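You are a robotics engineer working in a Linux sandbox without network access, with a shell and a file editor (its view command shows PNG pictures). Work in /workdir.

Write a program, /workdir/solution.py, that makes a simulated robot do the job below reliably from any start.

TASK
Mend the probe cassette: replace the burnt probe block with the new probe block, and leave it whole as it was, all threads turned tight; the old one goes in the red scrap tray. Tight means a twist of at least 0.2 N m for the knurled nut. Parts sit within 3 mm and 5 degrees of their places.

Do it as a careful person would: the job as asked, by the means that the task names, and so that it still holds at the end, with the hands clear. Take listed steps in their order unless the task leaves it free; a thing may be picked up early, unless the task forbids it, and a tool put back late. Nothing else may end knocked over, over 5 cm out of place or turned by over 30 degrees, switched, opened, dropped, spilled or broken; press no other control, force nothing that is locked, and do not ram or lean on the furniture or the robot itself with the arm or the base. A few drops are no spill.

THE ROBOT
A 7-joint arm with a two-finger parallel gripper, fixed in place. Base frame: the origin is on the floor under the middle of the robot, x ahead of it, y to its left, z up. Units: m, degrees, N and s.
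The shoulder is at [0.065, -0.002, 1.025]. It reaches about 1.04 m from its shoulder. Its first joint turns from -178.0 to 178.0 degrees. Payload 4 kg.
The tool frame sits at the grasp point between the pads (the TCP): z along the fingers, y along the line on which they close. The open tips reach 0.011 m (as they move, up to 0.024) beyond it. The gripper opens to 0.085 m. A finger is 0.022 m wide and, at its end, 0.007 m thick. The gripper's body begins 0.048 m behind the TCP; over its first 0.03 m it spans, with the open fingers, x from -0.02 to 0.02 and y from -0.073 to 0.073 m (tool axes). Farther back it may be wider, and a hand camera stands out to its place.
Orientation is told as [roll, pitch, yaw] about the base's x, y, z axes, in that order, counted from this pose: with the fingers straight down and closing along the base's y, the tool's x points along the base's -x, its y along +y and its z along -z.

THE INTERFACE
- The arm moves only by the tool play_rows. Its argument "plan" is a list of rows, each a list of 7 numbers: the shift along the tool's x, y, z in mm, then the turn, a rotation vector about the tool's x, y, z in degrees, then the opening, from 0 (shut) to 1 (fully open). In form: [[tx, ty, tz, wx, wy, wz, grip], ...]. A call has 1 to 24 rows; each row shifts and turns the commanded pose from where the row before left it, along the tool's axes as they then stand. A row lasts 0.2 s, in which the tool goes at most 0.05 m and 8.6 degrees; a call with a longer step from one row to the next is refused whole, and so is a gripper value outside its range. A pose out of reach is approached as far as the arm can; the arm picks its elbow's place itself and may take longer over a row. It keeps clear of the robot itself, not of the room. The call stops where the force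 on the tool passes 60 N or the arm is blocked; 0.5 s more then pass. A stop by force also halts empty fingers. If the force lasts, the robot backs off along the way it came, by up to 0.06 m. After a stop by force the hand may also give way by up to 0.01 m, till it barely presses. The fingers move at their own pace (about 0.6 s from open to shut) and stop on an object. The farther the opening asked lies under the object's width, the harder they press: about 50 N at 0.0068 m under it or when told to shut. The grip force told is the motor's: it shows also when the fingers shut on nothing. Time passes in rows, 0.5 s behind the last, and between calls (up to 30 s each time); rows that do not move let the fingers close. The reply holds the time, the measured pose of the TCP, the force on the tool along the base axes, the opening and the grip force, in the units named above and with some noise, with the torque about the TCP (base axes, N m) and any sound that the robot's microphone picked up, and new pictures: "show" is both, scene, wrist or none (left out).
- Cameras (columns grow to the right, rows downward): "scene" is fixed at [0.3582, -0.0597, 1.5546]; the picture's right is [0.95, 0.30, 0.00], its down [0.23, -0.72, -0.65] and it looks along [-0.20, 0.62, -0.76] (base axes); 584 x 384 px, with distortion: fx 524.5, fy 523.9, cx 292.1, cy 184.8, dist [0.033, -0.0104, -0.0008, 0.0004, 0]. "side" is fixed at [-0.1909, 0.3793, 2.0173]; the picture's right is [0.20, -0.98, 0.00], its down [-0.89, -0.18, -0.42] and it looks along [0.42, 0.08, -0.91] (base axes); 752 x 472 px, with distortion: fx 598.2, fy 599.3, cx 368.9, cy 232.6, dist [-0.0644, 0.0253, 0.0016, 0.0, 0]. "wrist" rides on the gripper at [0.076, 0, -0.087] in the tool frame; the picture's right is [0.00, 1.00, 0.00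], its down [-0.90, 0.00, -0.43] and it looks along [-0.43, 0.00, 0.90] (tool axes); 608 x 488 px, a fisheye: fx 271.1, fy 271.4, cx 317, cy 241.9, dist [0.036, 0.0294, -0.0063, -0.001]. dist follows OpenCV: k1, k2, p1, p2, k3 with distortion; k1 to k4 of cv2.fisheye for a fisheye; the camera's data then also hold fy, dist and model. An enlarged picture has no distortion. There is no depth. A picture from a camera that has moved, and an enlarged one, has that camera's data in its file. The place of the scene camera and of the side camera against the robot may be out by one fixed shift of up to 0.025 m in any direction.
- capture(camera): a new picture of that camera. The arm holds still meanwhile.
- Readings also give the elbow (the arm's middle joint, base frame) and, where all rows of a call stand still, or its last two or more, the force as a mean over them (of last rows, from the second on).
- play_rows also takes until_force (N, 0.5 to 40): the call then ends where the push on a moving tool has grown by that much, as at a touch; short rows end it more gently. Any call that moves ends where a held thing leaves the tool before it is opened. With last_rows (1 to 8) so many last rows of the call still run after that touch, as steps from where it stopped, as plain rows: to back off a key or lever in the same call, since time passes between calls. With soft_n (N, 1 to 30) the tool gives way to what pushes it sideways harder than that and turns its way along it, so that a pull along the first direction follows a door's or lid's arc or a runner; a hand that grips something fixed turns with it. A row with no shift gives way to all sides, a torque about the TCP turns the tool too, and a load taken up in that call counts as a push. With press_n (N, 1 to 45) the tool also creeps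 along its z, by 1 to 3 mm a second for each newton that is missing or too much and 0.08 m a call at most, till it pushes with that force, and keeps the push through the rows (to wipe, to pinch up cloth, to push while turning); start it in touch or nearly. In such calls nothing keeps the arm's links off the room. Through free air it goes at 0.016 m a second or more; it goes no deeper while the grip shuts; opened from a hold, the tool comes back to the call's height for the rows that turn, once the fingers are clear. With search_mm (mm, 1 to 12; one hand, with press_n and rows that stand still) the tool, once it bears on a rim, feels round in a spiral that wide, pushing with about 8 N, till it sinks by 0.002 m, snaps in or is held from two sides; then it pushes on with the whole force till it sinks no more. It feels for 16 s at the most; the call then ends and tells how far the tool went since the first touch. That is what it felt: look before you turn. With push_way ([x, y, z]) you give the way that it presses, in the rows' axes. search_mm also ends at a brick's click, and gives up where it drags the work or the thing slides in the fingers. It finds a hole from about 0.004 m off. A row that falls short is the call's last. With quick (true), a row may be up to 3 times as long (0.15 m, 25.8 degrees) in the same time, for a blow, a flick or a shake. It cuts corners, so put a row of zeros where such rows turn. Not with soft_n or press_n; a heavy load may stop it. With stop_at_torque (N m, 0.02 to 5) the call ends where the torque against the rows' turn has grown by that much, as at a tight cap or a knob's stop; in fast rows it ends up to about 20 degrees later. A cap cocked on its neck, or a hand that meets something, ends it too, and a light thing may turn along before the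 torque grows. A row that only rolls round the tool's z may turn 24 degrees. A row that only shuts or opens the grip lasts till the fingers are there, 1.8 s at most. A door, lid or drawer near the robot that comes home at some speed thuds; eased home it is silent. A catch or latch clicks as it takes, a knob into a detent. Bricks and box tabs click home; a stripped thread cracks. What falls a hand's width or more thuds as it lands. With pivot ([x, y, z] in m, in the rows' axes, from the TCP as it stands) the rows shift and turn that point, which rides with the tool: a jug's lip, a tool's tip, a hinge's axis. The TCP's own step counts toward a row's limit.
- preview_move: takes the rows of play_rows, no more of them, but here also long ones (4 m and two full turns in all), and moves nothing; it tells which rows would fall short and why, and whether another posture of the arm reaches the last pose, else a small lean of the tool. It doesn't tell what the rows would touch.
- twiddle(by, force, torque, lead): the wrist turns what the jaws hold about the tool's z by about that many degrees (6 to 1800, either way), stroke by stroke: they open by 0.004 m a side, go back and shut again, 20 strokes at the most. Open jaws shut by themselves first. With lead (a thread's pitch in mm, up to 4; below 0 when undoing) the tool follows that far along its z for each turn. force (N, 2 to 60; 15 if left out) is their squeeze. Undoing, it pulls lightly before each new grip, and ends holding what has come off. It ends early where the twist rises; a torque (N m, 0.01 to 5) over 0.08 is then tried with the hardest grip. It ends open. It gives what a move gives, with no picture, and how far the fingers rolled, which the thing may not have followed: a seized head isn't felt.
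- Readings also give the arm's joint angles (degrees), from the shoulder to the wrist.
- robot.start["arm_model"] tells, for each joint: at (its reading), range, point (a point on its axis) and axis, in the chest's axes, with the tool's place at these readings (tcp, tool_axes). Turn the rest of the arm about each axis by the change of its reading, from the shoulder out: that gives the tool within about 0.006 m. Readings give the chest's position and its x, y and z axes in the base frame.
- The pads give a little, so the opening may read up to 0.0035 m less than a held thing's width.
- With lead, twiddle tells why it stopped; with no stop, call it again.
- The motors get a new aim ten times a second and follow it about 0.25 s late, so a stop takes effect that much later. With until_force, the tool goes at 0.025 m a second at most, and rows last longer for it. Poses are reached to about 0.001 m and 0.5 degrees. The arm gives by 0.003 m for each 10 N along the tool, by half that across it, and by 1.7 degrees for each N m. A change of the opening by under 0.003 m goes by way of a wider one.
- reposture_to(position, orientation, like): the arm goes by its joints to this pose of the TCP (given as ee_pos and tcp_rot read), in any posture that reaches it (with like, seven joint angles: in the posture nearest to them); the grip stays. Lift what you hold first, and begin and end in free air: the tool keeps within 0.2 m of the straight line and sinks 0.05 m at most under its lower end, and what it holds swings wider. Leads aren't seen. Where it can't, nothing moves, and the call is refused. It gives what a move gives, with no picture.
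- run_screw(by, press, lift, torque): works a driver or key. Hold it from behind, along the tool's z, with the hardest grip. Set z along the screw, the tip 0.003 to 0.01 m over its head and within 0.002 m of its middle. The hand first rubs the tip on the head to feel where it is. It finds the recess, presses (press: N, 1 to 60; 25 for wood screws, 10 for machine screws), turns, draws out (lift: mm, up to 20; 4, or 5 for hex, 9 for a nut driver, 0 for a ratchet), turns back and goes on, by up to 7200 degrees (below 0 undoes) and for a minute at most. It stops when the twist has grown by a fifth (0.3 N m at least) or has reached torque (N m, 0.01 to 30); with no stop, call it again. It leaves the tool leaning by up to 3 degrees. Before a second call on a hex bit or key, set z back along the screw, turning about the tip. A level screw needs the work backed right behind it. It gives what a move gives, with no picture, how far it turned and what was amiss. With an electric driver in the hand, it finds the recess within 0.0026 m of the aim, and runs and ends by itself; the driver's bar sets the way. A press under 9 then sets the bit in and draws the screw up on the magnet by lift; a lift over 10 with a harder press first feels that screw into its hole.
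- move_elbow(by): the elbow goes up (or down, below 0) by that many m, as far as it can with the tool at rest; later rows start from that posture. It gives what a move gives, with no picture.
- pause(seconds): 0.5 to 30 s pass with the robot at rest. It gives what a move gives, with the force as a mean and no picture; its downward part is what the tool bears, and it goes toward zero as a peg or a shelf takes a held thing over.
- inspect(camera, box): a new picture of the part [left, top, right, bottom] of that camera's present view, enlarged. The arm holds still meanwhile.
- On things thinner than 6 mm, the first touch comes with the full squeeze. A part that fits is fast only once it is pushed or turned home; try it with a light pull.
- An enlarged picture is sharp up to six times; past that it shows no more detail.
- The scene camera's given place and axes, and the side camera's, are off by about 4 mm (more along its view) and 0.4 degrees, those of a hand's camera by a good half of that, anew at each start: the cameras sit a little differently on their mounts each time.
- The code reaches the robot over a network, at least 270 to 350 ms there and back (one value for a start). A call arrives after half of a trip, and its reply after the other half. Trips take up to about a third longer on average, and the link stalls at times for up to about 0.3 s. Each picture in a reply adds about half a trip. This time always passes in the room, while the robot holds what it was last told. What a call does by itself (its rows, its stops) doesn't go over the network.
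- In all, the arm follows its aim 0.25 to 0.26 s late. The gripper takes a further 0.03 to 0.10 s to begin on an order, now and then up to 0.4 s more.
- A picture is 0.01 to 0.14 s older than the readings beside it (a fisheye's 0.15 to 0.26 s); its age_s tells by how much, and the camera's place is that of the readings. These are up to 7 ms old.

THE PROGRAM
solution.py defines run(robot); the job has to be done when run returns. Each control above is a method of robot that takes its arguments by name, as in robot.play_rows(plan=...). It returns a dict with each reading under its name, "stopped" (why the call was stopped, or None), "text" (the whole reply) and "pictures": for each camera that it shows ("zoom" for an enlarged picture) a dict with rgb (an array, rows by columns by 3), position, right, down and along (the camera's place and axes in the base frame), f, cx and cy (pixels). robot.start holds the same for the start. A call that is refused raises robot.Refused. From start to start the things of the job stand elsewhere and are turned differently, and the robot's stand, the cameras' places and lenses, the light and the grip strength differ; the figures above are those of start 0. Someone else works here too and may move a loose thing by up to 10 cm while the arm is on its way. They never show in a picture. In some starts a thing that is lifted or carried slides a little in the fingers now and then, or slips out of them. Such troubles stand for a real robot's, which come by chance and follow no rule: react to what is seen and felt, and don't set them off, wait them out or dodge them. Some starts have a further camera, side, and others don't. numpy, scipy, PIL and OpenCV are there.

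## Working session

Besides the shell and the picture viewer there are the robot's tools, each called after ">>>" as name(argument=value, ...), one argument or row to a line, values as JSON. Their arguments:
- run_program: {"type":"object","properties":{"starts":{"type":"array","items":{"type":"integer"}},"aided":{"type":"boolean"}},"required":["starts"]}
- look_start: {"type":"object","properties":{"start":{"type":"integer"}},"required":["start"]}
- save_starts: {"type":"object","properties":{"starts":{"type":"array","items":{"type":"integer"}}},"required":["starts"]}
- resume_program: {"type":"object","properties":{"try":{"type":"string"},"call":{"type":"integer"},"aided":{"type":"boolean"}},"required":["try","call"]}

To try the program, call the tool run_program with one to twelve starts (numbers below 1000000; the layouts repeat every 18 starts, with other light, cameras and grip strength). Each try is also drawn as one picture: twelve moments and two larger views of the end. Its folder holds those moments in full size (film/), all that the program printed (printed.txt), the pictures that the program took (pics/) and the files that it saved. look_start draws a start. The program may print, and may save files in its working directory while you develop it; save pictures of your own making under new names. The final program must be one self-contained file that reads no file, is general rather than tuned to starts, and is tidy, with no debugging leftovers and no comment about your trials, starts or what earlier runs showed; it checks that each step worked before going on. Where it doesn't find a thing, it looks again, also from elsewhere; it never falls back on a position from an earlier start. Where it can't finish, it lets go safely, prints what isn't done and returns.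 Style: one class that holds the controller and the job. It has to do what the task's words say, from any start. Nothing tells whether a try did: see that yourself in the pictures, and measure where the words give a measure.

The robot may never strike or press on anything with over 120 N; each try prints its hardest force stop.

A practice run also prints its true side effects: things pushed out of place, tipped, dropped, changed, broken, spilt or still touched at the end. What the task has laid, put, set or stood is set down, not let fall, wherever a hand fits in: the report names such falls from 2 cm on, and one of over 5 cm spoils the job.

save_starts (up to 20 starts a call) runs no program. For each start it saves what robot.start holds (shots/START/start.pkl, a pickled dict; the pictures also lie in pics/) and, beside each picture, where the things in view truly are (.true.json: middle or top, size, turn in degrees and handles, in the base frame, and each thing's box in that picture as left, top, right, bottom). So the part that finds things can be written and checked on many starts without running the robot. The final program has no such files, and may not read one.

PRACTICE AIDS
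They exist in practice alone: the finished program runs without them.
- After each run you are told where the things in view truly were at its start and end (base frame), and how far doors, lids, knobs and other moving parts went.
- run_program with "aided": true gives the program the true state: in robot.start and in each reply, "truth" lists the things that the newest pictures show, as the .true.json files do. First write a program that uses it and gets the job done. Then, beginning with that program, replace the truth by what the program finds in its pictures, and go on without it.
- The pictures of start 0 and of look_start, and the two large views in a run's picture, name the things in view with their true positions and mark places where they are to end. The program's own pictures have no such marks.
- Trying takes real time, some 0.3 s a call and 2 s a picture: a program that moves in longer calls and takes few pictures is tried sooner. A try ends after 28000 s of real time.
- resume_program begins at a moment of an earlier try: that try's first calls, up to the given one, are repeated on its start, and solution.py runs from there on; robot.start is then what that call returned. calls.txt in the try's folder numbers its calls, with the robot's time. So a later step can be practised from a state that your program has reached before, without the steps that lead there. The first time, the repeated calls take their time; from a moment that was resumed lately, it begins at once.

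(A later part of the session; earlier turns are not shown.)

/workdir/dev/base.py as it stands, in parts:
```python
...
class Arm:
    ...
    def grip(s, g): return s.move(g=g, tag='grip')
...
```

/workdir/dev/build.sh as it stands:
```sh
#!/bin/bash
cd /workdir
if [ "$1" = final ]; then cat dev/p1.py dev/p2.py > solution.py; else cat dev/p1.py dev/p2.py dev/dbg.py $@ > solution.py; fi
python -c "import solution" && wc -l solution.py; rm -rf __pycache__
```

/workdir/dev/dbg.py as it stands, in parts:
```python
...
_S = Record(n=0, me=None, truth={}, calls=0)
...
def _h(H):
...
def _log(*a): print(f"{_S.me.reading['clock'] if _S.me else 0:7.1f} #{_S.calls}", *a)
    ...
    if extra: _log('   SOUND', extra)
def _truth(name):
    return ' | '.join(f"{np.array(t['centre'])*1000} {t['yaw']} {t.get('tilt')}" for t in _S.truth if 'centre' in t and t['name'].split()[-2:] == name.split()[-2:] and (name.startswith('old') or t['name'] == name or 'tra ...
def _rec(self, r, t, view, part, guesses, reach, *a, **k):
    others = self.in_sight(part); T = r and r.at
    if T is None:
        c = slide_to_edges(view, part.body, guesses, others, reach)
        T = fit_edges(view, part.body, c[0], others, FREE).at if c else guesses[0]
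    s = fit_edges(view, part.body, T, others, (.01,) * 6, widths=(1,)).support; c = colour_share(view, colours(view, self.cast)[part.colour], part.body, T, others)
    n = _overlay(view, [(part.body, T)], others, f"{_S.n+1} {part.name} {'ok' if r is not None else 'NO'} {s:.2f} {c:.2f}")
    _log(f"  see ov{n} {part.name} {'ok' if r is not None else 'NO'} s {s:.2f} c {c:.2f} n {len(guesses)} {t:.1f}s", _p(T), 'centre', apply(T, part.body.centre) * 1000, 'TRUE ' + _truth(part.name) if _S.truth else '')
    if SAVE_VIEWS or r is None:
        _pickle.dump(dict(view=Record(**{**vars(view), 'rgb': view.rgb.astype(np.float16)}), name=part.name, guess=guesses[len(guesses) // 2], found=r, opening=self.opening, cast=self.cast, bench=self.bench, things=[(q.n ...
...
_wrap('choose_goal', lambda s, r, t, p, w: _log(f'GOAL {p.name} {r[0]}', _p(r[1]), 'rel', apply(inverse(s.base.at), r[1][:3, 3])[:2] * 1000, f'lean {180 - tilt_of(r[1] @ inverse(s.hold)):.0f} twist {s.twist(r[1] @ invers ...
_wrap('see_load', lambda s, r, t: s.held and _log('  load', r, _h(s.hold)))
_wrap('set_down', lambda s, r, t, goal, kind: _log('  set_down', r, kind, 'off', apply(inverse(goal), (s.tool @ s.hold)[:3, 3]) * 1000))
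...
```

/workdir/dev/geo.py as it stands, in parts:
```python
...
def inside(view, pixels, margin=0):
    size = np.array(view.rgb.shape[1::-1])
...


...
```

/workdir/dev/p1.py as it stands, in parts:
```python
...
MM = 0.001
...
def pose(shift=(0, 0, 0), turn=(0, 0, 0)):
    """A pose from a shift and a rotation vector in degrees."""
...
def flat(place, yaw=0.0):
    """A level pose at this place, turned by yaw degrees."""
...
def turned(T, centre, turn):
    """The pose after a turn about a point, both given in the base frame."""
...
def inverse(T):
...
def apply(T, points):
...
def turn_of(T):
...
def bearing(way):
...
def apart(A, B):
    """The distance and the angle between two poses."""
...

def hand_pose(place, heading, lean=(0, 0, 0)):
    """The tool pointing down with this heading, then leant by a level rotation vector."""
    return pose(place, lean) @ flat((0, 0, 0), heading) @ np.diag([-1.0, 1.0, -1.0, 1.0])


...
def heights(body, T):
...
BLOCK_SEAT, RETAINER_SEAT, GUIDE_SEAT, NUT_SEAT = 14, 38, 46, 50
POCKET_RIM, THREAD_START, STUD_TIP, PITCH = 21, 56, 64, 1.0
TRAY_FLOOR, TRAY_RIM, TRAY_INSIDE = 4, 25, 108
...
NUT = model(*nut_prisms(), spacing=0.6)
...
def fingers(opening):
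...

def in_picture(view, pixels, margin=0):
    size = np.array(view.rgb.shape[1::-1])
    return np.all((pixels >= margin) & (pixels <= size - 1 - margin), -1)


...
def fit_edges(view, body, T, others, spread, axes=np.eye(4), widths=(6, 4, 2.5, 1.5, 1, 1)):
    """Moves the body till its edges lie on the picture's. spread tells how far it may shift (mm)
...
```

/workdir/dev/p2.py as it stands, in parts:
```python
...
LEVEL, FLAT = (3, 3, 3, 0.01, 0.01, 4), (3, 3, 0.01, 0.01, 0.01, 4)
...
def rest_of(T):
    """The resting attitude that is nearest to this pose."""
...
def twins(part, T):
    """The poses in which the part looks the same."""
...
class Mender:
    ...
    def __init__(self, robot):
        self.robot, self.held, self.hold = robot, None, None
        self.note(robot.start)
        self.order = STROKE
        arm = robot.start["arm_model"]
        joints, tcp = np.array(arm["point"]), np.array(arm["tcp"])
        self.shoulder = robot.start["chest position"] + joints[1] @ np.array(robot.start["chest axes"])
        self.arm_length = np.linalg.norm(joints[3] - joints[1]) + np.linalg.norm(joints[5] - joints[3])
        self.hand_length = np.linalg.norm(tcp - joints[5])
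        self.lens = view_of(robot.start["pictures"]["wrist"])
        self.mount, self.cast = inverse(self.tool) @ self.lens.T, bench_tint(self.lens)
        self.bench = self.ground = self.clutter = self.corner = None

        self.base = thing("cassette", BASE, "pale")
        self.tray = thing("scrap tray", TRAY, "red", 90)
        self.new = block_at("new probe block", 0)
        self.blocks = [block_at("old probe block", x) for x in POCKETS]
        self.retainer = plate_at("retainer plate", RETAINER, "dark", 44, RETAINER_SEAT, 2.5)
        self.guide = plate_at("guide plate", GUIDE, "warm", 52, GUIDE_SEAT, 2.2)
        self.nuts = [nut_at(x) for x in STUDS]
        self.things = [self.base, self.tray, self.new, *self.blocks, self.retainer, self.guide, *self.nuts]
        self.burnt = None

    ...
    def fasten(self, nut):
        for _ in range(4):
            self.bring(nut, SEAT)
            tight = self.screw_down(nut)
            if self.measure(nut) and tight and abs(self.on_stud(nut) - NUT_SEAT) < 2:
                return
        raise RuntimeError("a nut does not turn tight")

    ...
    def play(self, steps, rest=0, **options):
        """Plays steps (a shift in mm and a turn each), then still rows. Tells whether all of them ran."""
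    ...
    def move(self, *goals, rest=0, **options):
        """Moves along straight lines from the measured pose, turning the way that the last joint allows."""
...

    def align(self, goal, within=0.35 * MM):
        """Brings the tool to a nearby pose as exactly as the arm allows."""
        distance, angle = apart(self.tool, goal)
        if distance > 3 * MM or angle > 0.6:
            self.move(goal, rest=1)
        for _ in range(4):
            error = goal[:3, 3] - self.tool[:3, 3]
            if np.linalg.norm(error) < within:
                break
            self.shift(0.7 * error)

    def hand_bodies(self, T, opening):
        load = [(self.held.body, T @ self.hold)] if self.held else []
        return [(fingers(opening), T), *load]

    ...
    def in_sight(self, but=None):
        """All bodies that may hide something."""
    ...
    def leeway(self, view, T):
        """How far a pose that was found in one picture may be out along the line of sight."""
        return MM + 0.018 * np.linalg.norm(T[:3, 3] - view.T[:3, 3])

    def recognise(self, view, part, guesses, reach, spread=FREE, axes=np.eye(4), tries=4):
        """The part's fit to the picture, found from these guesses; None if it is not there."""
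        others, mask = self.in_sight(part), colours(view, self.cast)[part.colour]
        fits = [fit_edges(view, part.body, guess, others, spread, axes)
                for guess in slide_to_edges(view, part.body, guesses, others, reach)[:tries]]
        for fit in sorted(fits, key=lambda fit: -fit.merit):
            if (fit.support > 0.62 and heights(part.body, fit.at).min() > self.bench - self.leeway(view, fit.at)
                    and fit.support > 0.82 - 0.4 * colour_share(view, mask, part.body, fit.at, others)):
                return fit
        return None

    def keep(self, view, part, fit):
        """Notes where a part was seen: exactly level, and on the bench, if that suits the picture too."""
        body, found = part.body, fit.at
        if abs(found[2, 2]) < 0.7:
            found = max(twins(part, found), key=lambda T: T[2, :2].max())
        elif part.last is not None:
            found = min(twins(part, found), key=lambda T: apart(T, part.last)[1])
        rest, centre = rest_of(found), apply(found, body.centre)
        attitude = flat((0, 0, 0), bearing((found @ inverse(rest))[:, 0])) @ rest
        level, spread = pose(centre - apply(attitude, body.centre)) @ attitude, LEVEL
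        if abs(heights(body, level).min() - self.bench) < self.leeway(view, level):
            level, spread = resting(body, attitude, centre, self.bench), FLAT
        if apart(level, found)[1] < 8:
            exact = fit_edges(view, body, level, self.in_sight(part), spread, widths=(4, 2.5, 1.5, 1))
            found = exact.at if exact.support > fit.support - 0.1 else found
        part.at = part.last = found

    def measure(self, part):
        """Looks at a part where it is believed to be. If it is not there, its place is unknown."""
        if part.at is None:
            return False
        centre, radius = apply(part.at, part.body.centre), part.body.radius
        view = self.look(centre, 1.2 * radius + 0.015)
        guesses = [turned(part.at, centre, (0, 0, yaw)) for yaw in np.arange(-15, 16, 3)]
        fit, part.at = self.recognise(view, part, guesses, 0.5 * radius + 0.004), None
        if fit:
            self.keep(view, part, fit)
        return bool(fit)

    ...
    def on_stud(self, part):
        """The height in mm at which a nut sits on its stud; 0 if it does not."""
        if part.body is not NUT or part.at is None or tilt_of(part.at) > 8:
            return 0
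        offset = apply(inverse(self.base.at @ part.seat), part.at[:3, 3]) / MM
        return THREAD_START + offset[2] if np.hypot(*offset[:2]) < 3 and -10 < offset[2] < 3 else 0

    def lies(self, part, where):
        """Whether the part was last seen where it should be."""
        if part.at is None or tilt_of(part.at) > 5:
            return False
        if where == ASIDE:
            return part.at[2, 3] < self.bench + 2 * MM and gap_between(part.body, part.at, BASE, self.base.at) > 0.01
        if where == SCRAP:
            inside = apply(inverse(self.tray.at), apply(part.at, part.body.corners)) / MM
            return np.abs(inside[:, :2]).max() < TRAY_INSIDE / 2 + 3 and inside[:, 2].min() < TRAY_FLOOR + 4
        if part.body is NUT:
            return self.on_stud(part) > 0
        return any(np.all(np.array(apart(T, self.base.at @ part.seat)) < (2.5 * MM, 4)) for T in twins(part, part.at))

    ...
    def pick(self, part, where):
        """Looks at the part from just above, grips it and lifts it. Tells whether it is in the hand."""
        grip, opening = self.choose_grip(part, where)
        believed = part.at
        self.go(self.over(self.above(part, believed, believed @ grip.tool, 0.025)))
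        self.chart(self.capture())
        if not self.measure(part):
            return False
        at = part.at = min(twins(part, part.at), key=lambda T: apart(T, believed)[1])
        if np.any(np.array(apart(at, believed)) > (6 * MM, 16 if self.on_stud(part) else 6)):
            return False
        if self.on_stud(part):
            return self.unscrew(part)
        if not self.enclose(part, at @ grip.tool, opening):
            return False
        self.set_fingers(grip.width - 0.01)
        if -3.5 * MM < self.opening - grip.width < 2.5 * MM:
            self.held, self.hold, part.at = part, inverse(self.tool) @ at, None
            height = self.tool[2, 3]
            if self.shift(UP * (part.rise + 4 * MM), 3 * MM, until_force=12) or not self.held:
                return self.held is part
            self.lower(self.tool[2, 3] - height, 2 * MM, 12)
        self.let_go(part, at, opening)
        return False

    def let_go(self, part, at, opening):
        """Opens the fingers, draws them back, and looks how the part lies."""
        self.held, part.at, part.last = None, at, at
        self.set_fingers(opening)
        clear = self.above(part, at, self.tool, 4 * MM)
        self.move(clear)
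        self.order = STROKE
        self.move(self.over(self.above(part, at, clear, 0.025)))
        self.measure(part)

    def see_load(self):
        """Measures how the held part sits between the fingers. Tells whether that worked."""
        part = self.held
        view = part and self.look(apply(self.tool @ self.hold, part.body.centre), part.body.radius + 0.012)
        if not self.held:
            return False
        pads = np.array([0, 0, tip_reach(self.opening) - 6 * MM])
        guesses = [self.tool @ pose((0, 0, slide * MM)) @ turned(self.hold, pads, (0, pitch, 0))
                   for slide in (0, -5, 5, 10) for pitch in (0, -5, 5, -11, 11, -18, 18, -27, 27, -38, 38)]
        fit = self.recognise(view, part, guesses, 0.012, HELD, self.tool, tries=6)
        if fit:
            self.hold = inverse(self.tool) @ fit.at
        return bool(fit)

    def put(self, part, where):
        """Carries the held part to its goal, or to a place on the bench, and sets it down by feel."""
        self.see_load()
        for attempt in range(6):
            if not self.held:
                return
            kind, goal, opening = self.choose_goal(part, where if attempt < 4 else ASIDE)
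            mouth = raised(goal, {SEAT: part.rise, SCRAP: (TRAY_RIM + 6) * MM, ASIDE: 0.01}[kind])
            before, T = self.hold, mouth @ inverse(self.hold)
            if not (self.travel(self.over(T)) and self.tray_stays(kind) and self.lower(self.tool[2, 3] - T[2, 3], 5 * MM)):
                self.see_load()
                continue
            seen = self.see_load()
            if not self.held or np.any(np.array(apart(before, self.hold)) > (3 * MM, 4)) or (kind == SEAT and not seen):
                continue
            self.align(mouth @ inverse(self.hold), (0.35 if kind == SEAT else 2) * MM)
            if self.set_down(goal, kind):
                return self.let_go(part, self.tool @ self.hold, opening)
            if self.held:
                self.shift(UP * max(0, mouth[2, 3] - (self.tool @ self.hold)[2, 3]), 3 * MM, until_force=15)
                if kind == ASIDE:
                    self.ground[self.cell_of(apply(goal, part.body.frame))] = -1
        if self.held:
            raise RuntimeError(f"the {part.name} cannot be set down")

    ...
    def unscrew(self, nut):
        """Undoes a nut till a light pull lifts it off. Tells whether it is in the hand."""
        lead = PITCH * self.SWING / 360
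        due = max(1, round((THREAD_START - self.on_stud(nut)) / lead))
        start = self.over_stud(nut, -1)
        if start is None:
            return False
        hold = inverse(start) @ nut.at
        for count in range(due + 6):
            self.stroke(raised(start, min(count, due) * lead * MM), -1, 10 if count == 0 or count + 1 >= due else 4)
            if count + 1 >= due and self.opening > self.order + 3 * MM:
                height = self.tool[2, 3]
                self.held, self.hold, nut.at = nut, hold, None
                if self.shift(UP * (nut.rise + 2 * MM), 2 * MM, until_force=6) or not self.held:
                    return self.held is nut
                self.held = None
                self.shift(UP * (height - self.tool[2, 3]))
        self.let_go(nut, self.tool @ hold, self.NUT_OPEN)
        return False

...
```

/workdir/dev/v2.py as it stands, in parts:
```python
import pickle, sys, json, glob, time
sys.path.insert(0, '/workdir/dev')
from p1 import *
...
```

View /tmp/m.png

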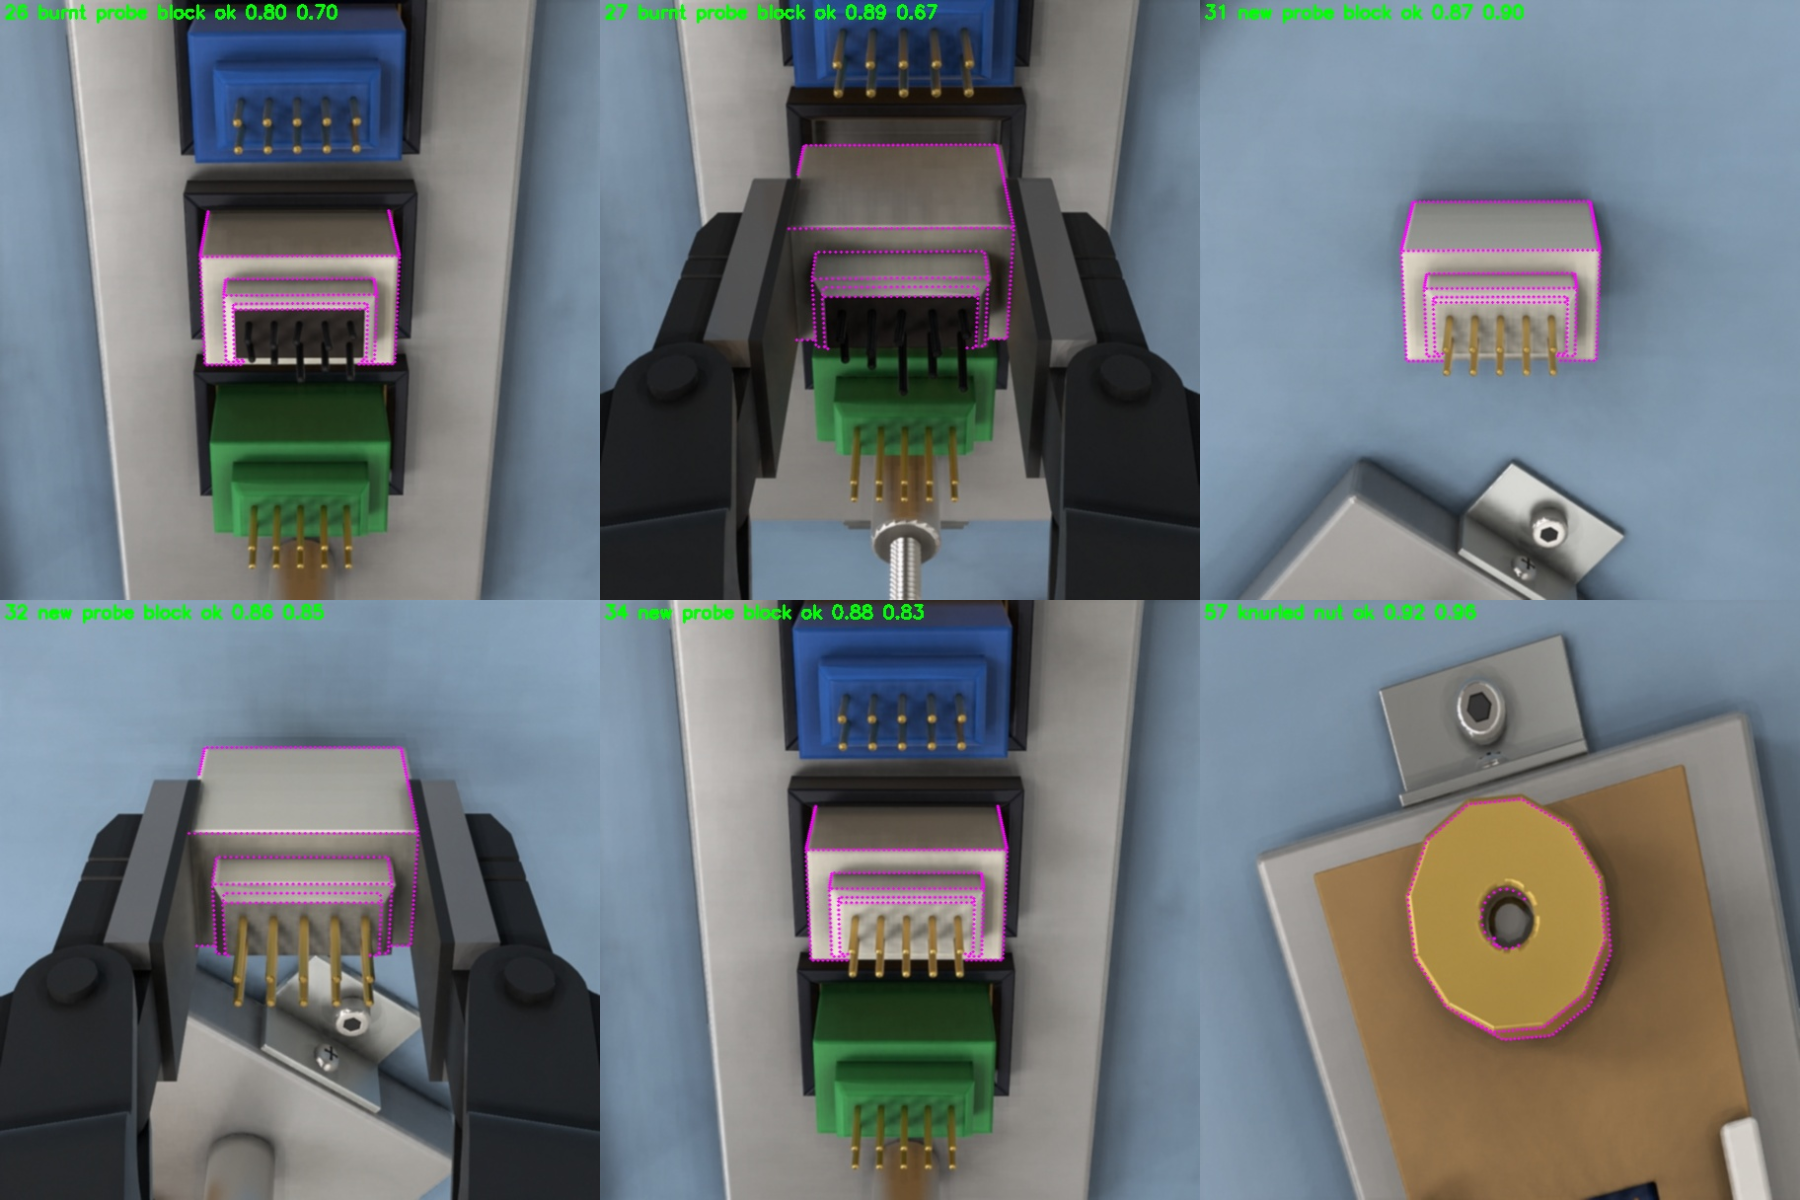

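```bash
cd /workdir/dev && cat > ed.py <<'E'
import os
os.chdir('/workdir/dev')
class F:
    def __init__(s, n): s.n = n; s.t = open(n).read()
    def rep(s, a, b):
        assert s.t.count(a) == 1, (s.t.count(a), a)
        s.t = s.t.replace(a, b); return s
    def between(s, a, b, new):
        assert s.t.count(a) == 1, (s.t.count(a), a)
        i = s.t.index(a); j = s.t.index(b, i + 1); s.t = s.t[:i] + new + s.t[j:]; return s
    def save(s): open(s.n, 'w').write(s.t)
p1, p2, dbg = F('p1.py'), F('p2.py'), F('dbg.py')
def save():
    for f in (p1, p2, dbg): f.save()
E
python - <<'E'
from ed import *
p2.between('    def align(', '    def hand_bodies(', '''    def align(self, goal, within=0.35 * MM):
        """Brings the tool to a nearby pose as exactly as the arm allows."""
        if not close(self.tool, goal, 3 * MM, 1):
            self.move(goal, rest=1)
        for _ in range(4):
            if close(self.tool, goal, within, within * 700):
                break
            error = inverse(self.tool) @ goal
            self.play([0.7 * np.r_[error[:3, 3] / MM, turn_of(error)].clip(-4, 4)])

''')
p1.rep('''def hand_pose(''', '''def close(A, B, distance, angle):
    return bool(np.all(np.array(apart(A, B)) < (distance, angle)))


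def hand_pose(''')
p2.between('    def keep(', '    def measure(', '''    def floor_under(self, part, T):
        """The height on which the part would stand here: in its seat, in the tray or on the bench."""
        seat = self.base.at @ part.seat
        if np.linalg.norm((T - seat)[:2, 3]) < 4 * MM:
            return self.bench + NUT_SEAT * MM if part.body is NUT else seat[2, 3]
        return self.bench + TRAY_FLOOR * MM * (part is not self.tray and self.in_tray(part, T))

    def keep(self, view, part, fit):
        """Notes where a part was seen: exactly level and on its floor, if that suits the picture too."""
        body, found = part.body, fit.at
        if abs(found[2, 2]) < 0.7:
            found = max(twins(part, found), key=lambda T: T[2, :2].max())
        elif part.last is not None:
            found = min(twins(part, found), key=lambda T: apart(T, part.last)[1])
        rest, centre, floor = rest_of(found), apply(found, body.centre), self.floor_under(part, found)
        attitude = flat((0, 0, 0), bearing((found @ inverse(rest))[:, 0])) @ rest
        level, spread = pose(centre - apply(attitude, body.centre)) @ attitude, LEVEL
        gap = heights(body, level).min() - floor
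        if -2 < gap / self.leeway(view, level) < 1:
            level, spread = pose(-gap * sight_line(view, centre)) @ level, FLAT
        if apart(level, found)[1] < 8:
            exact = fit_edges(view, body, level, self.in_sight(part), spread, widths=(4, 2.5, 1.5, 1))
            found = exact.at if exact.support > fit.support - 0.15 else found
        part.at = part.last = found

''')
p1.rep('''def in_picture(''', '''def sight_line(view, point):
    """The shift toward the camera that raises this point by one."""
    way = view.T[:3, 3] - point
    return way / way[2]


def in_picture(''')
p2.rep('return MM + 0.018 * np.linalg.norm', 'return 0.017 * np.linalg.norm')
p2.rep('> self.bench - self.leeway(view, fit.at)', '> self.bench - 2 * self.leeway(view, fit.at)')
p2.rep('''        return THREAD_START + offset[2] if np.hypot(*offset[:2]) < 3 and -10 < offset[2] < 3 else 0
''', '''        height = THREAD_START + offset[2]
        return max(height, NUT_SEAT) if np.hypot(*offset[:2]) < 3 and GUIDE_SEAT - 3 < height < THREAD_START + 3 else 0

    def in_tray(self, part, T):
        if self.tray.at is None:
            return False
        return np.abs(apply(inverse(self.tray.at) @ T, part.body.corners)[:, :2]).max() < (TRAY_INSIDE / 2 + 3) * MM
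''')
p2.rep('''            inside = apply(inverse(self.tray.at), apply(part.at, part.body.corners)) / MM
            return np.abs(inside[:, :2]).max() < TRAY_INSIDE / 2 + 3 and inside[:, 2].min() < TRAY_FLOOR + 4
''', '''            return self.in_tray(part, part.at) and part.at[2, 3] < self.bench + (TRAY_FLOOR + 4) * MM
''')
p2.rep('''any(np.all(np.array(apart(T, self.base.at @ part.seat)) < (2.5 * MM, 4)) for T in''', '''any(close(T, self.base.at @ part.seat, 2.5 * MM, 4) for T in''')
p2.rep('''if np.any(np.array(apart(at, believed)) > (6 * MM, 16 if self.on_stud(part) else 6)):''', '''if not close(at, believed, 6 * MM, 16 if self.on_stud(part) else 6):''')
p2.rep('''np.any(np.array(apart(before, self.hold)) > (3 * MM, 4))''', '''not close(before, self.hold, 3 * MM, 4)''')
p2.rep('abs(self.on_stud(nut) - NUT_SEAT) < 2:', '0 < self.on_stud(nut) < NUT_SEAT + 2:')
p2.rep('''            self.held, self.hold, part.at = part, inverse(self.tool) @ at, None
            height = self.tool[2, 3]
''', '''            self.take(part, inverse(self.tool) @ at, grip.tool[:3, 1])
            self.see_load(standing=True)
            height = self.tool[2, 3]
''')
p2.rep('''    def let_go(''', '''    def take(self, part, hold, across):
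        """Notes that the fingers hold the part, square to its direction across."""
        self.held, self.across, self.bias, part.at = part, across, np.zeros(3), None
        self.hold = self.squared(hold)

    def squared(self, hold):
        turn = np.degrees(np.cross(hold[:3, :3] @ self.across, (0, 1, 0)))
        return turned(hold, apply(hold, self.held.body.centre), turn) if np.linalg.norm(turn) < 5 else hold

    def let_go(''')
p2.rep('''    def see_load(self):
        """Measures how the held part sits between the fingers. Tells whether that worked."""
''', '''    def see_load(self, standing=False):
        """Measures how the held part sits between the fingers, and tells whether that worked. While
        it is still standing its height is known, which shows how far the picture misleads in depth."""
''')
p2.rep('''        if fit:
            self.hold = inverse(self.tool) @ fit.at
''', '''        if fit:
            centre = apply(fit.at, part.body.centre)
            error = apply(self.tool @ self.hold, part.body.centre)[2] - centre[2]
            if standing and abs(error) < 2 * self.leeway(view, fit.at):
                self.bias = error * sight_line(view, centre) @ self.tool[:3, :3]
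            self.hold = self.squared(pose(self.bias) @ inverse(self.tool) @ fit.at)
''')
p2.rep('''                self.held, self.hold, nut.at = nut, hold, None
''', '''                self.take(nut, hold, hold[1, :3])
''')
p2.rep('''        self.robot, self.held, self.hold = robot, None, None
''', '''        self.robot = robot
        self.held = self.hold = self.across = self.bias = None
''')
dbg.rep("lambda s, r, t: s.held and _log('  load', r, _h(s.hold))", "lambda s, r, t, **k: s.held and _log('  load', r, _h(s.hold), 'bias', s.bias * 1000, 'centre', apply(s.tool @ s.hold, s.held.body.centre) * 1000)")
dbg.rep("def _truth(name):", "def _truth(name, T):")
dbg.between("    return ' | '.join(", "def _rec(", '''    ts = [t for t in _S.truth if 'centre' in t and t['name'].split()[-2:] == name.split()[-2:] and (name.startswith('old') or t['name'] == name or 'tray' in name)]
    ts.sort(key=lambda t: np.linalg.norm(np.array(t['centre']) - T[:3, 3]))
    return ' '.join(f"{np.array(t['centre'])*1000} {t['yaw']} {t.get('tilt')}" for t in ts[:1])
''')
dbg.rep("_truth(part.name)", "_truth(part.name, T)")
save()
E
./build.sh
```

```text
1425 solution.py
```

>>> run_program(
  starts=[3,7,9,11],
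  aided=true,
)

```text
start 3: the program ran to its end; ended at 1189 s after 603 calls; force stops 0; side effects: none; picture: runs/013_start3/film.png
truly, at the start (base frame, m): probe block middle [0.348, 0.554, 0.775], turned -45.0 degrees; probe block middle [0.399, 0.503, 0.775], turned -45.0 degrees; new probe block middle [0.355, 0.773, 0.761], turned 143.0 degrees; retainer plate middle [0.373, 0.529, 0.782], turned -45.0 degrees; guide plate middle [0.373, 0.529, 0.793], turned -45.0 degrees; knurled nut middle [0.321, 0.581, 0.799], turned -45.0 degrees; knurled nut middle [0.426, 0.477, 0.799], turned -45.0 degrees; burnt probe block middle [0.373, 0.529, 0.775], turned -45.0 degrees; red scrap tray top [0.585, 0.444, 0.744], turned -45.0 degrees
truly, at the end (base frame, m): probe block middle [0.348, 0.554, 0.775], turned -45.0 degrees; probe block middle [0.399, 0.503, 0.775], turned -45.0 degrees; new probe block middle [0.373, 0.529, 0.775], turned -45.0 degrees; retainer plate middle [0.373, 0.528, 0.782], turned -45.0 degrees; guide plate middle [0.374, 0.53, 0.793], turned -45.0 degrees; knurled nut middle [0.321, 0.581, 0.799], turned 60.0 degrees; knurled nut middle [0.426, 0.477, 0.799], turned 23.0 degrees; burnt probe block middle [0.586, 0.446, 0.765], turned -135.0 degrees; red scrap tray top [0.585, 0.444, 0.744], turned -45.0 degrees; scrap tray middle [0.585, 0.444, 0.752], turned -45.0 degrees; leaflet middle [0.598, 0.761, 0.873], turned -39.0 degrees; power relay middle [0.815, 0.2, 0.757], turned -55.0 degrees; power relay middle [0.865, 0.25, 0.757], turned -50.0 degrees
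play 11 {'stop_at_torque': 0.12} tcp [321.1 581.  818. ] F [2.1, -2.5, 1.2] Tz -0.03 w 0.0251 14.7  
 1147.5 #574    play 11 {'stop_at_torque': 0.12} tcp [321.5 580.6 817.8] F [0.2, -0.2, 0.3] Tz 0.06 w 0.0249 15.0  
 1158.5 #580    play 11 {'stop_at_torque': 0.12} tcp [320.9 581.2 818.4] F [-0.2, 0.8, 0.6] Tz -0.05 w 0.025 15.6 STOP stopped in row 3: the torque grew by the amount asked; the commanded pose is now the measured one 
 1161.7 #582   tight 8 0.17 0.0251 38.5
 1163.0 #583   tight 8 0.22 0.0251 38.7
 1164.3 #584   tight 3 0.36 0.0251 38.6
 1165.5 #585   tight 3 0.36 0.0251 38.8
nut turned to 0.36 N m
 1171.0 #590   see ov72 knurled nut ok s 0.88 c 0.98 n 11 0.2s [321.7 581.3 788.3] yaw -14.6 tilt 2.0 centre [321.84 581.04 797.25] TRUE [321. 581. 799.] 60.0 0
 1171.0 #590      kept [321.3 581.2 790.0] yaw -15.5 tilt 0.0 centre [321.27 581.18 798.99]
 1171.0 #591   see ov73 knurled nut ok s 0.88 c 0.98 n 11 0.2s [321.7 581.3 788.3] yaw -14.8 tilt 2.0 centre [321.85 581.01 797.26] TRUE [321. 581. 799.] 60.0 0
 1171.0 #591      kept [321.3 581.2 790.0] yaw -15.6 tilt 0.0 centre [321.27 581.15 798.99]
done: tighten the second nut
 1177.0 #594   see ov74 guide plate ok s 0.91 c 0.80 n 11 0.3s [373.4 529.4 785.4] yaw 135.2 tilt 0.1 centre [373.35 529.37 792.36] TRUE [374. 530. 793.] -45.0 0
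 1177.0 #594      kept [373.4 529.4 786.0] yaw 135.1 tilt 0.0 centre [373.36 529.39 792.99]
 1177.0 #595   see ov75 knurled nut ok s 0.88 c 0.98 n 11 0.2s [425.7 476.5 790.8] yaw -82.4 tilt 0.3 centre [425.72 476.53 799.83] TRUE [426. 477. 799.] 23.0 0
 1177.0 #595      kept [426.0 476.2 790.0] yaw -82.2 tilt 0.0 centre [426.   476.16 798.99]
 1177.0 #596   see ov76 knurled nut ok s 0.89 c 0.98 n 11 0.2s [320.9 581.4 785.7] yaw -15.5 tilt 2.2 centre [320.52 581.26 794.72] TRUE [321. 581. 799.] 60.0 0
 1177.0 #596      kept [320.9 581.4 785.7] yaw -15.5 tilt 2.2 centre [320.52 581.26 794.72]
 1177.0 #596 SEEK scrap tray
 1184.3 #600   see ov77 scrap tray ok s 0.99 c 0.98 n 30 0.4s [585.5 444.3 741.8] yaw 45.1 tilt 0.4 centre [585.46 444.26 754.1 ] TRUE [585. 444. 752.] -45.0 0
 1184.3 #600      kept [585.4 444.1 740.0] yaw 45.1 tilt 0.0 centre [585.38 444.13 752.24]
 1184.3 #601   see ov78 burnt probe block ok s 0.93 c 0.92 n 11 0.2s [585.5 446.0 745.5] yaw 45.2 tilt 1.9 centre [586.15 445.75 767.03] TRUE [586. 446. 765.] -135.0 0
 1184.3 #601      kept [586.1 445.6 744.0] yaw 45.3 tilt 0.0 centre [586.06 445.59 765.49]
done: check the whole
 1188.9 #603 END real 779

start 7: the program ran to its end; ended at 1060 s after 557 calls; force stops 0; side effects: none; picture: runs/013_start7/film.png
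truly, at the start (base frame, m): probe block middle [0.348, 0.554, 0.775], turned -45.0 degrees; probe block middle [0.399, 0.503, 0.775], turned -45.0 degrees; new probe block middle [0.333, 0.481, 0.761], turned 141.0 degrees; retainer plate middle [0.373, 0.529, 0.782], turned -45.0 degrees; guide plate middle [0.373, 0.529, 0.793], turned -45.0 degrees; knurled nut middle [0.321, 0.581, 0.799], turned -45.0 degrees; knurled nut middle [0.426, 0.477, 0.799], turned -45.0 degrees; burnt probe block middle [0.373, 0.529, 0.775], turned -45.0 degrees; red scrap tray top [0.585, 0.444, 0.744], turned -45.0 degrees
truly, at the end (base frame, m): probe block middle [0.348, 0.554, 0.775], turned -45.0 degrees; probe block middle [0.399, 0.503, 0.775], turned -45.0 degrees; new probe block middle [0.374, 0.529, 0.775], turned 135.0 degrees; retainer plate middle [0.374, 0.528, 0.782], turned -46.0 degrees; guide plate middle [0.375, 0.529, 0.793], turned -45.0 degrees; knurled nut middle [0.321, 0.581, 0.799], turned 56.0 degrees; knurled nut middle [0.426, 0.477, 0.799], turned 28.0 degrees; burnt probe block middle [0.588, 0.445, 0.765], turned -135.0 degrees; red scrap tray top [0.585, 0.444, 0.744], turned -45.0 degrees; scrap tray middle [0.585, 0.444, 0.752], turned -45.0 degrees; leaflet middle [0.58, 0.724, 0.873], turned -51.0 degrees; power relay middle [0.815, 0.2, 0.757], turned -55.0 degrees; power relay middle [0.865, 0.25, 0.757], turned -50.0 degrees
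] F [3.1, 1.6, -0.3] Tz 0.0 w 0.0252 14.4  
 1011.7 #525    play 11 {'stop_at_torque': 0.12} tcp [321.4 580.9 817.1] F [2.9, -2.2, 0.9] Tz -0.03 w 0.0255 14.7  
 1024.7 #530    play 11 {'stop_at_torque': 0.12} tcp [321.3 581.1 817.5] F [2.3, 1.4, 0.1] Tz -0.02 w 0.025 14.3  
 1030.8 #532   tight 8 0.08 0.0256 38.3
 1032.0 #533   tight 8 0.2 0.0256 38.0
 1033.2 #534   tight 8 0.21 0.0256 37.4
 1034.4 #535   tight 3 0.19 0.0256 37.7
 1035.7 #536   tight 3 0.34 0.0256 37.8
 1036.9 #537   tight 3 0.43 0.0256 37.7
 1038.1 #538   tight 3 0.24 0.0255 37.8
 1039.4 #539   tight 3 0.41 0.0255 37.3
nut turned to 0.41 N m
 1044.6 #544   see ov62 knurled nut ok s 0.84 c 0.98 n 11 0.2s [321.4 580.5 788.3] yaw -48.5 tilt 2.6 centre [321.53 580.14 797.28] TRUE [321. 581. 799.] 56.0 0
 1044.6 #544      kept [321.5 580.5 789.8] yaw -49.0 tilt 0.0 centre [321.47 580.45 798.8 ]
 1044.6 #545   see ov63 knurled nut ok s 0.84 c 0.98 n 11 0.1s [321.4 580.6 788.5] yaw -48.4 tilt 2.6 centre [321.54 580.19 797.44] TRUE [321. 581. 799.] 56.0 0
 1044.6 #545      kept [321.6 580.4 789.8] yaw -49.2 tilt 0.0 centre [321.56 580.43 798.8 ]
done: tighten the second nut
 1049.4 #548   see ov64 guide plate ok s 0.96 c 0.80 n 11 0.3s [374.2 528.4 785.2] yaw 134.9 tilt 0.1 centre [374.22 528.37 792.19] TRUE [375. 529. 793.] -45.0 0
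 1049.4 #548      kept [374.2 528.4 785.8] yaw 134.9 tilt 0.0 centre [374.23 528.44 792.8 ]
 1049.4 #549   see ov65 knurled nut ok s 0.90 c 0.98 n 11 0.1s [425.3 476.4 790.8] yaw -47.8 tilt 0.8 centre [425.44 476.37 799.77] TRUE [426. 477. 799.] 28.0 0
 1049.4 #549      kept [425.8 475.9 789.8] yaw -47.9 tilt 0.0 centre [425.79 475.94 798.81]
 1049.4 #550   see ov66 knurled nut ok s 0.95 c 1.00 n 11 0.1s [320.8 581.0 784.8] yaw -48.7 tilt 2.5 centre [320.4  581.15 793.78] TRUE [321. 581. 799.] 56.0 0
 1049.4 #550      kept [320.8 581.0 784.8] yaw -48.7 tilt 2.5 centre [320.4  581.15 793.78]
 1049.4 #550 SEEK scrap tray
 1056.0 #554   see ov67 scrap tray ok s 1.00 c 0.98 n 30 0.5s [586.0 444.4 741.9] yaw 45.0 tilt 0.6 centre [585.85 444.36 754.15] TRUE [585. 444. 752.] -45.0 0
 1056.0 #554      kept [585.7 444.2 739.8] yaw 45.0 tilt 0.0 centre [585.74 444.21 752.06]
 1056.0 #555   see ov68 burnt probe block ok s 0.91 c 0.92 n 11 0.2s [588.5 444.1 745.9] yaw 44.9 tilt 2.1 centre [588.08 444.77 767.41] TRUE [588. 445. 765.] -135.0 0
 1056.0 #555      kept [587.8 444.7 743.8] yaw 44.8 tilt 0.0 centre [587.85 444.67 765.3 ]
done: check the whole
 1060.2 #557 END real 708

start 9: the program ran to its end; ended at 1064 s after 517 calls; force stops 0; side effects: none; picture: runs/013_start9/film.png
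truly, at the start (base frame, m): probe block middle [0.348, 0.625, 0.775], turned -45.0 degrees; probe block middle [0.399, 0.574, 0.775], turned -45.0 degrees; new probe block middle [0.235, 0.549, 0.761], turned -95.0 degrees; retainer plate middle [0.373, 0.6, 0.782], turned -45.0 degrees; guide plate middle [0.373, 0.6, 0.793], turned -45.0 degrees; knurled nut middle [0.321, 0.652, 0.799], turned -45.0 degrees; knurled nut middle [0.426, 0.547, 0.799], turned -45.0 degrees; burnt probe block middle [0.373, 0.6, 0.775], turned -45.0 degrees; red scrap tray top [0.585, 0.515, 0.744], turned -45.0 degrees
truly, at the end (base frame, m): probe block middle [0.348, 0.625, 0.775], turned -45.0 degrees; probe block middle [0.399, 0.574, 0.775], turned -45.0 degrees; new probe block middle [0.373, 0.599, 0.775], turned -45.0 degrees; retainer plate middle [0.373, 0.6, 0.782], turned -45.0 degrees; guide plate middle [0.373, 0.599, 0.793], turned -45.0 degrees; knurled nut middle [0.321, 0.652, 0.799], turned 176.0 degrees; knurled nut middle [0.426, 0.547, 0.799], turned 28.0 degrees; burnt probe block middle [0.572, 0.503, 0.765], turned -135.0 degrees; red scrap tray top [0.585, 0.515, 0.744], turned -45.0 degrees; scrap tray middle [0.585, 0.515, 0.752], turned -45.0 degrees; leaflet middle [0.581, 0.804, 0.873], turned -52.0 degrees; power relay middle [0.815, 0.271, 0.757], turned -55.0 degrees; power relay middle [0.865, 0.32, 0.757], turned -50.0 degrees
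 #485    play 11 {'stop_at_torque': 0.12} tcp [321.3 651.9 816.7] F [1.4, -1.9, -0.4] Tz 0.05 w 0.0248 14.7  
 1013.9 #487    play 11 {'stop_at_torque': 0.12} tcp [321.2 652.  816.9] F [2.5, 0.7, 2.2] Tz 0.01 w 0.0253 14.4  
 1023.7 #492    align left [-0.22  0.9   0.89] 0.18
 1029.1 #493    play 11 {'stop_at_torque': 0.12} tcp [321.5 651.6 816.4] F [1.6, -1.4, 0.8] Tz 0.05 w 0.0253 14.9  
 1035.6 #495   tight 8 0.02 0.0248 38.1
 1036.8 #496   tight 8 0.01 0.0248 38.1
 1038.8 #497   tight 8 0.05 0.0251 38.3
 1040.1 #498   tight 8 0.4 0.0251 37.8
 1041.3 #499   tight 8 0.41 0.0257 37.7
nut turned to 0.40 N m
 1047.1 #504   see ov61 knurled nut ok s 0.87 c 0.98 n 11 0.1s [321.5 651.6 787.9] yaw -49.2 tilt 2.7 centre [321.6  651.17 796.87] TRUE [321. 652. 799.] 176.0 0
 1047.1 #504      kept [321.4 651.7 789.7] yaw -49.3 tilt 0.0 centre [321.4  651.65 798.7 ]
 1047.1 #505   see ov62 knurled nut ok s 0.89 c 0.98 n 11 0.1s [321.5 651.6 787.8] yaw -49.0 tilt 2.7 centre [321.6  651.17 796.84] TRUE [321. 652. 799.] 176.0 0
 1047.1 #505      kept [321.4 651.7 789.7] yaw -49.5 tilt 0.0 centre [321.38 651.66 798.7 ]
done: tighten the second nut
 1052.1 #508   see ov63 guide plate ok s 0.99 c 0.80 n 11 0.3s [372.9 599.6 785.7] yaw 135.4 tilt 1.0 centre [372.86 599.51 792.68] TRUE [373. 599. 793.] -45.0 0
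 1052.1 #508      kept [372.8 599.5 785.7] yaw 135.4 tilt 0.0 centre [372.83 599.51 792.7 ]
 1052.1 #509   see ov64 knurled nut ok s 0.95 c 0.98 n 11 0.2s [425.8 547.4 790.4] yaw -47.2 tilt 0.4 centre [425.87 547.47 799.42] TRUE [426. 547. 799.] 28.0 0
 1052.1 #509      kept [426.1 547.2 789.7] yaw -47.2 tilt 0.0 centre [426.11 547.18 798.7 ]
 1052.1 #510   see ov65 knurled nut ok s 0.90 c 0.98 n 11 0.2s [320.8 652.0 785.2] yaw -49.6 tilt 2.3 centre [320.49 652.1  794.2 ] TRUE [321. 652. 799.] 176.0 0
 1052.1 #510      kept [320.8 652.0 785.2] yaw -49.6 tilt 2.3 centre [320.49 652.1  794.2 ]
 1052.1 #510 SEEK scrap tray
 1058.9 #514   see ov66 scrap tray ok s 1.00 c 0.98 n 30 0.4s [585.6 515.0 742.0] yaw 45.0 tilt 0.1 centre [585.56 514.94 754.27] TRUE [585. 515. 752.] -45.0 0
 1058.9 #514      kept [585.6 515.0 742.0] yaw 45.0 tilt 0.1 centre [585.56 514.94 754.27]
 1058.9 #515   see ov67 burnt probe block ok s 0.96 c 0.96 n 11 0.2s [571.8 501.6 745.5] yaw 45.2 tilt 2.5 centre [571.77 502.58 766.96] TRUE [572. 503. 765.] -135.0 0
 1058.9 #515      kept [571.7 502.6 743.7] yaw 45.1 tilt 0.0 centre [571.68 502.61 765.2 ]
done: check the whole
 1063.3 #517 END real 709

start 11: the program ran to its end; ended at 528 s after 275 calls; force stops 0; side effects: none; picture: runs/013_start11/film.png
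truly, at the start (base frame, m): probe block middle [0.488, 0.096, 0.775], turned -90.0 degrees; probe block middle [0.488, 0.024, 0.775], turned -90.0 degrees; new probe block middle [0.628, 0.099, 0.761], turned -76.0 degrees; retainer plate middle [0.488, 0.06, 0.782], turned -90.0 degrees; guide plate middle [0.488, 0.06, 0.793], turned -90.0 degrees; knurled nut middle [0.488, 0.134, 0.799], turned -90.0 degrees; knurled nut middle [0.488, -0.014, 0.799], turned -90.0 degrees; burnt probe block middle [0.488, 0.06, 0.775], turned -90.0 degrees; red scrap tray top [0.578, -0.15, 0.744], turned -90.0 degrees; power relay middle [0.568, -0.485, 0.757], turned -100.0 degrees; scrap tray middle [0.578, -0.15, 0.752], turned -90.0 degrees
truly, at the end (base frame, m): probe block middle [0.488, 0.096, 0.775], turned -90.0 degrees; probe block middle [0.488, 0.024, 0.775], turned -90.0 degrees; new probe block middle [0.559, 0.244, 0.761], turned 30.0 degrees; retainer plate middle [0.384, 0.068, 0.744], turned -90.0 degrees; guide plate middle [0.4, 0.294, 0.747], turned -90.0 degrees; knurled nut middle [0.593, 0.164, 0.749], turned 165.0 degrees; knurled nut middle [0.593, -0.012, 0.749], turned 165.0 degrees; burnt probe block middle [0.579, -0.152, 0.765], turned 150.0 degrees; red scrap tray top [0.578, -0.15, 0.744], turned -90.0 degrees; leaflet middle [0.804, 0.061, 0.873], turned -96.0 degrees; thumb nut middle [0.58, 0.552, 0.753], turned -90.0 degrees; thumb nut middle [0.67, 0.552, 0.753], turned -90.0 degrees; cage parts tray middle [0.628, 0.595, 0.746], turned -90.0 degrees; load resistor middle [0.55, 0.615, 0.755], turned -96.0 degrees; load resistor middle [0.608, 0.615, 0.755], turned -84.0 degrees; cooling fan middle [0.688, 0.625, 0.782], turned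 -86.0 degrees
 493.9 #259   see ov39 new probe block ok s 0.81 c 0.76 n 44 0.3s [486.7 63.9 764.0] yaw -90.4 tilt 8.2 centre [486.97  60.88 785.27] TRUE [487.  60. 785.] 90.0 1
  493.9 #259   load True tcp-in-part [-0.19  0.29 32.3 ] z [  7.46   0.   -56.81] y [-0.  57.3  0. ] bias [ 0.78 -0.01 -1.  ] centre [486.95  61.65 786.29]
  493.9 #259 GOAL new probe block aside [560.0 244.0 739.8] yaw -150.0 tilt 0.0 rel [183.79 -72.22] lean 7 twist 4 strain 0.7 0.1s
  501.6 #261    play 13 {'until_force': 4} tcp [559.5 243.  782.1] F [0.5, 1.0, -0.4] Tz 0.0 w 0.0317 37.5  
  503.0 #263   see ov40 new probe block ok s 0.63 c 0.92 n 44 0.3s [553.6 240.0 748.9] yaw -149.6 tilt 18.6 centre [559.53 243.37 769.31] TRUE [558. 242. 771.] 30.0 7
  503.0 #263   load True tcp-in-part [ 4.84  0.21 32.85] z [-11.08   0.   -56.22] y [-0.  57.3  0. ] bias [ 0.78 -0.01 -1.  ] centre [560.31 243.83 770.2 ]
  503.0 #263 GOAL new probe block aside [640.0 36.0 739.8] yaw 180.0 tilt 0.0 rel [ -24.22 -152.18] lean 11 twist -4 strain 1.1 0.0s
  510.5 #265    play 14 {'until_force': 4} tcp [635.9  35.4 781.4] F [-0.2, -0.3, -0.4] Tz 0.0 w 0.0317 37.5  
  511.9 #267   see ov41 new probe block ok s 0.82 c 0.78 n 44 0.3s [642.9 35.3 747.4] yaw 179.3 tilt 15.1 centre [637.32  35.07 768.16] TRUE [638.  35. 770.] 0.0 11
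  511.9 #267   load True tcp-in-part [-1.32 -0.14 34.1 ] z [  3.98   0.   -57.16] y [-0.  57.3  0. ] bias [ 0.78 -0.01 -1.  ] centre [637.9   35.07 769.29]
  511.9 #267 GOAL new probe block aside [560.0 244.0 739.8] yaw -150.0 tilt 0.0 rel [183.79 -72.22] lean 4 twist 4 strain 0.4 0.0s
  519.2 #269    play 13 {'until_force': 4} tcp [561.  246.  783.9] F [-0.3, -0.6, -1.5] Tz -0.01 w 0.0317 37.3  
  520.6 #271   see ov42 new probe block ok s 0.81 c 0.80 n 44 0.4s [558.1 244.0 751.2] yaw -149.7 tilt 5.0 centre [559.63 245.07 772.58] TRUE [560. 245. 772.] 30.0 4
  520.6 #271   load True tcp-in-part [ 0.08 -0.06 32.41] z [ -0.81  -0.   -57.29] y [ 0.  57.3 -0. ] bias [ 0.78 -0.01 -1.  ] centre [560.37 245.51 773.52]
Stopped: the new probe block cannot be set down. Not done: seat the new block; put the retainer plate back; put the guide plate back; tighten the first nut; tighten the second nut; check the whole.
  523.2 #272    play 12 {'until_force': 4} tcp [560.6 245.5 773.6] F [-0.6, 0.6, 0.9] Tz 0.05 w 0.0317 37.9 STOP stopped in row 5: the force on the tool changed by as much as was asked; the commanded pose now lies on the row's line, as far along as the tool got 
  527.4 #275 END real 372
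```

```bash
ls /workdir/runs | tail -5
```

```text
012_start8
013_start11
013_start3
013_start7
013_start9
```

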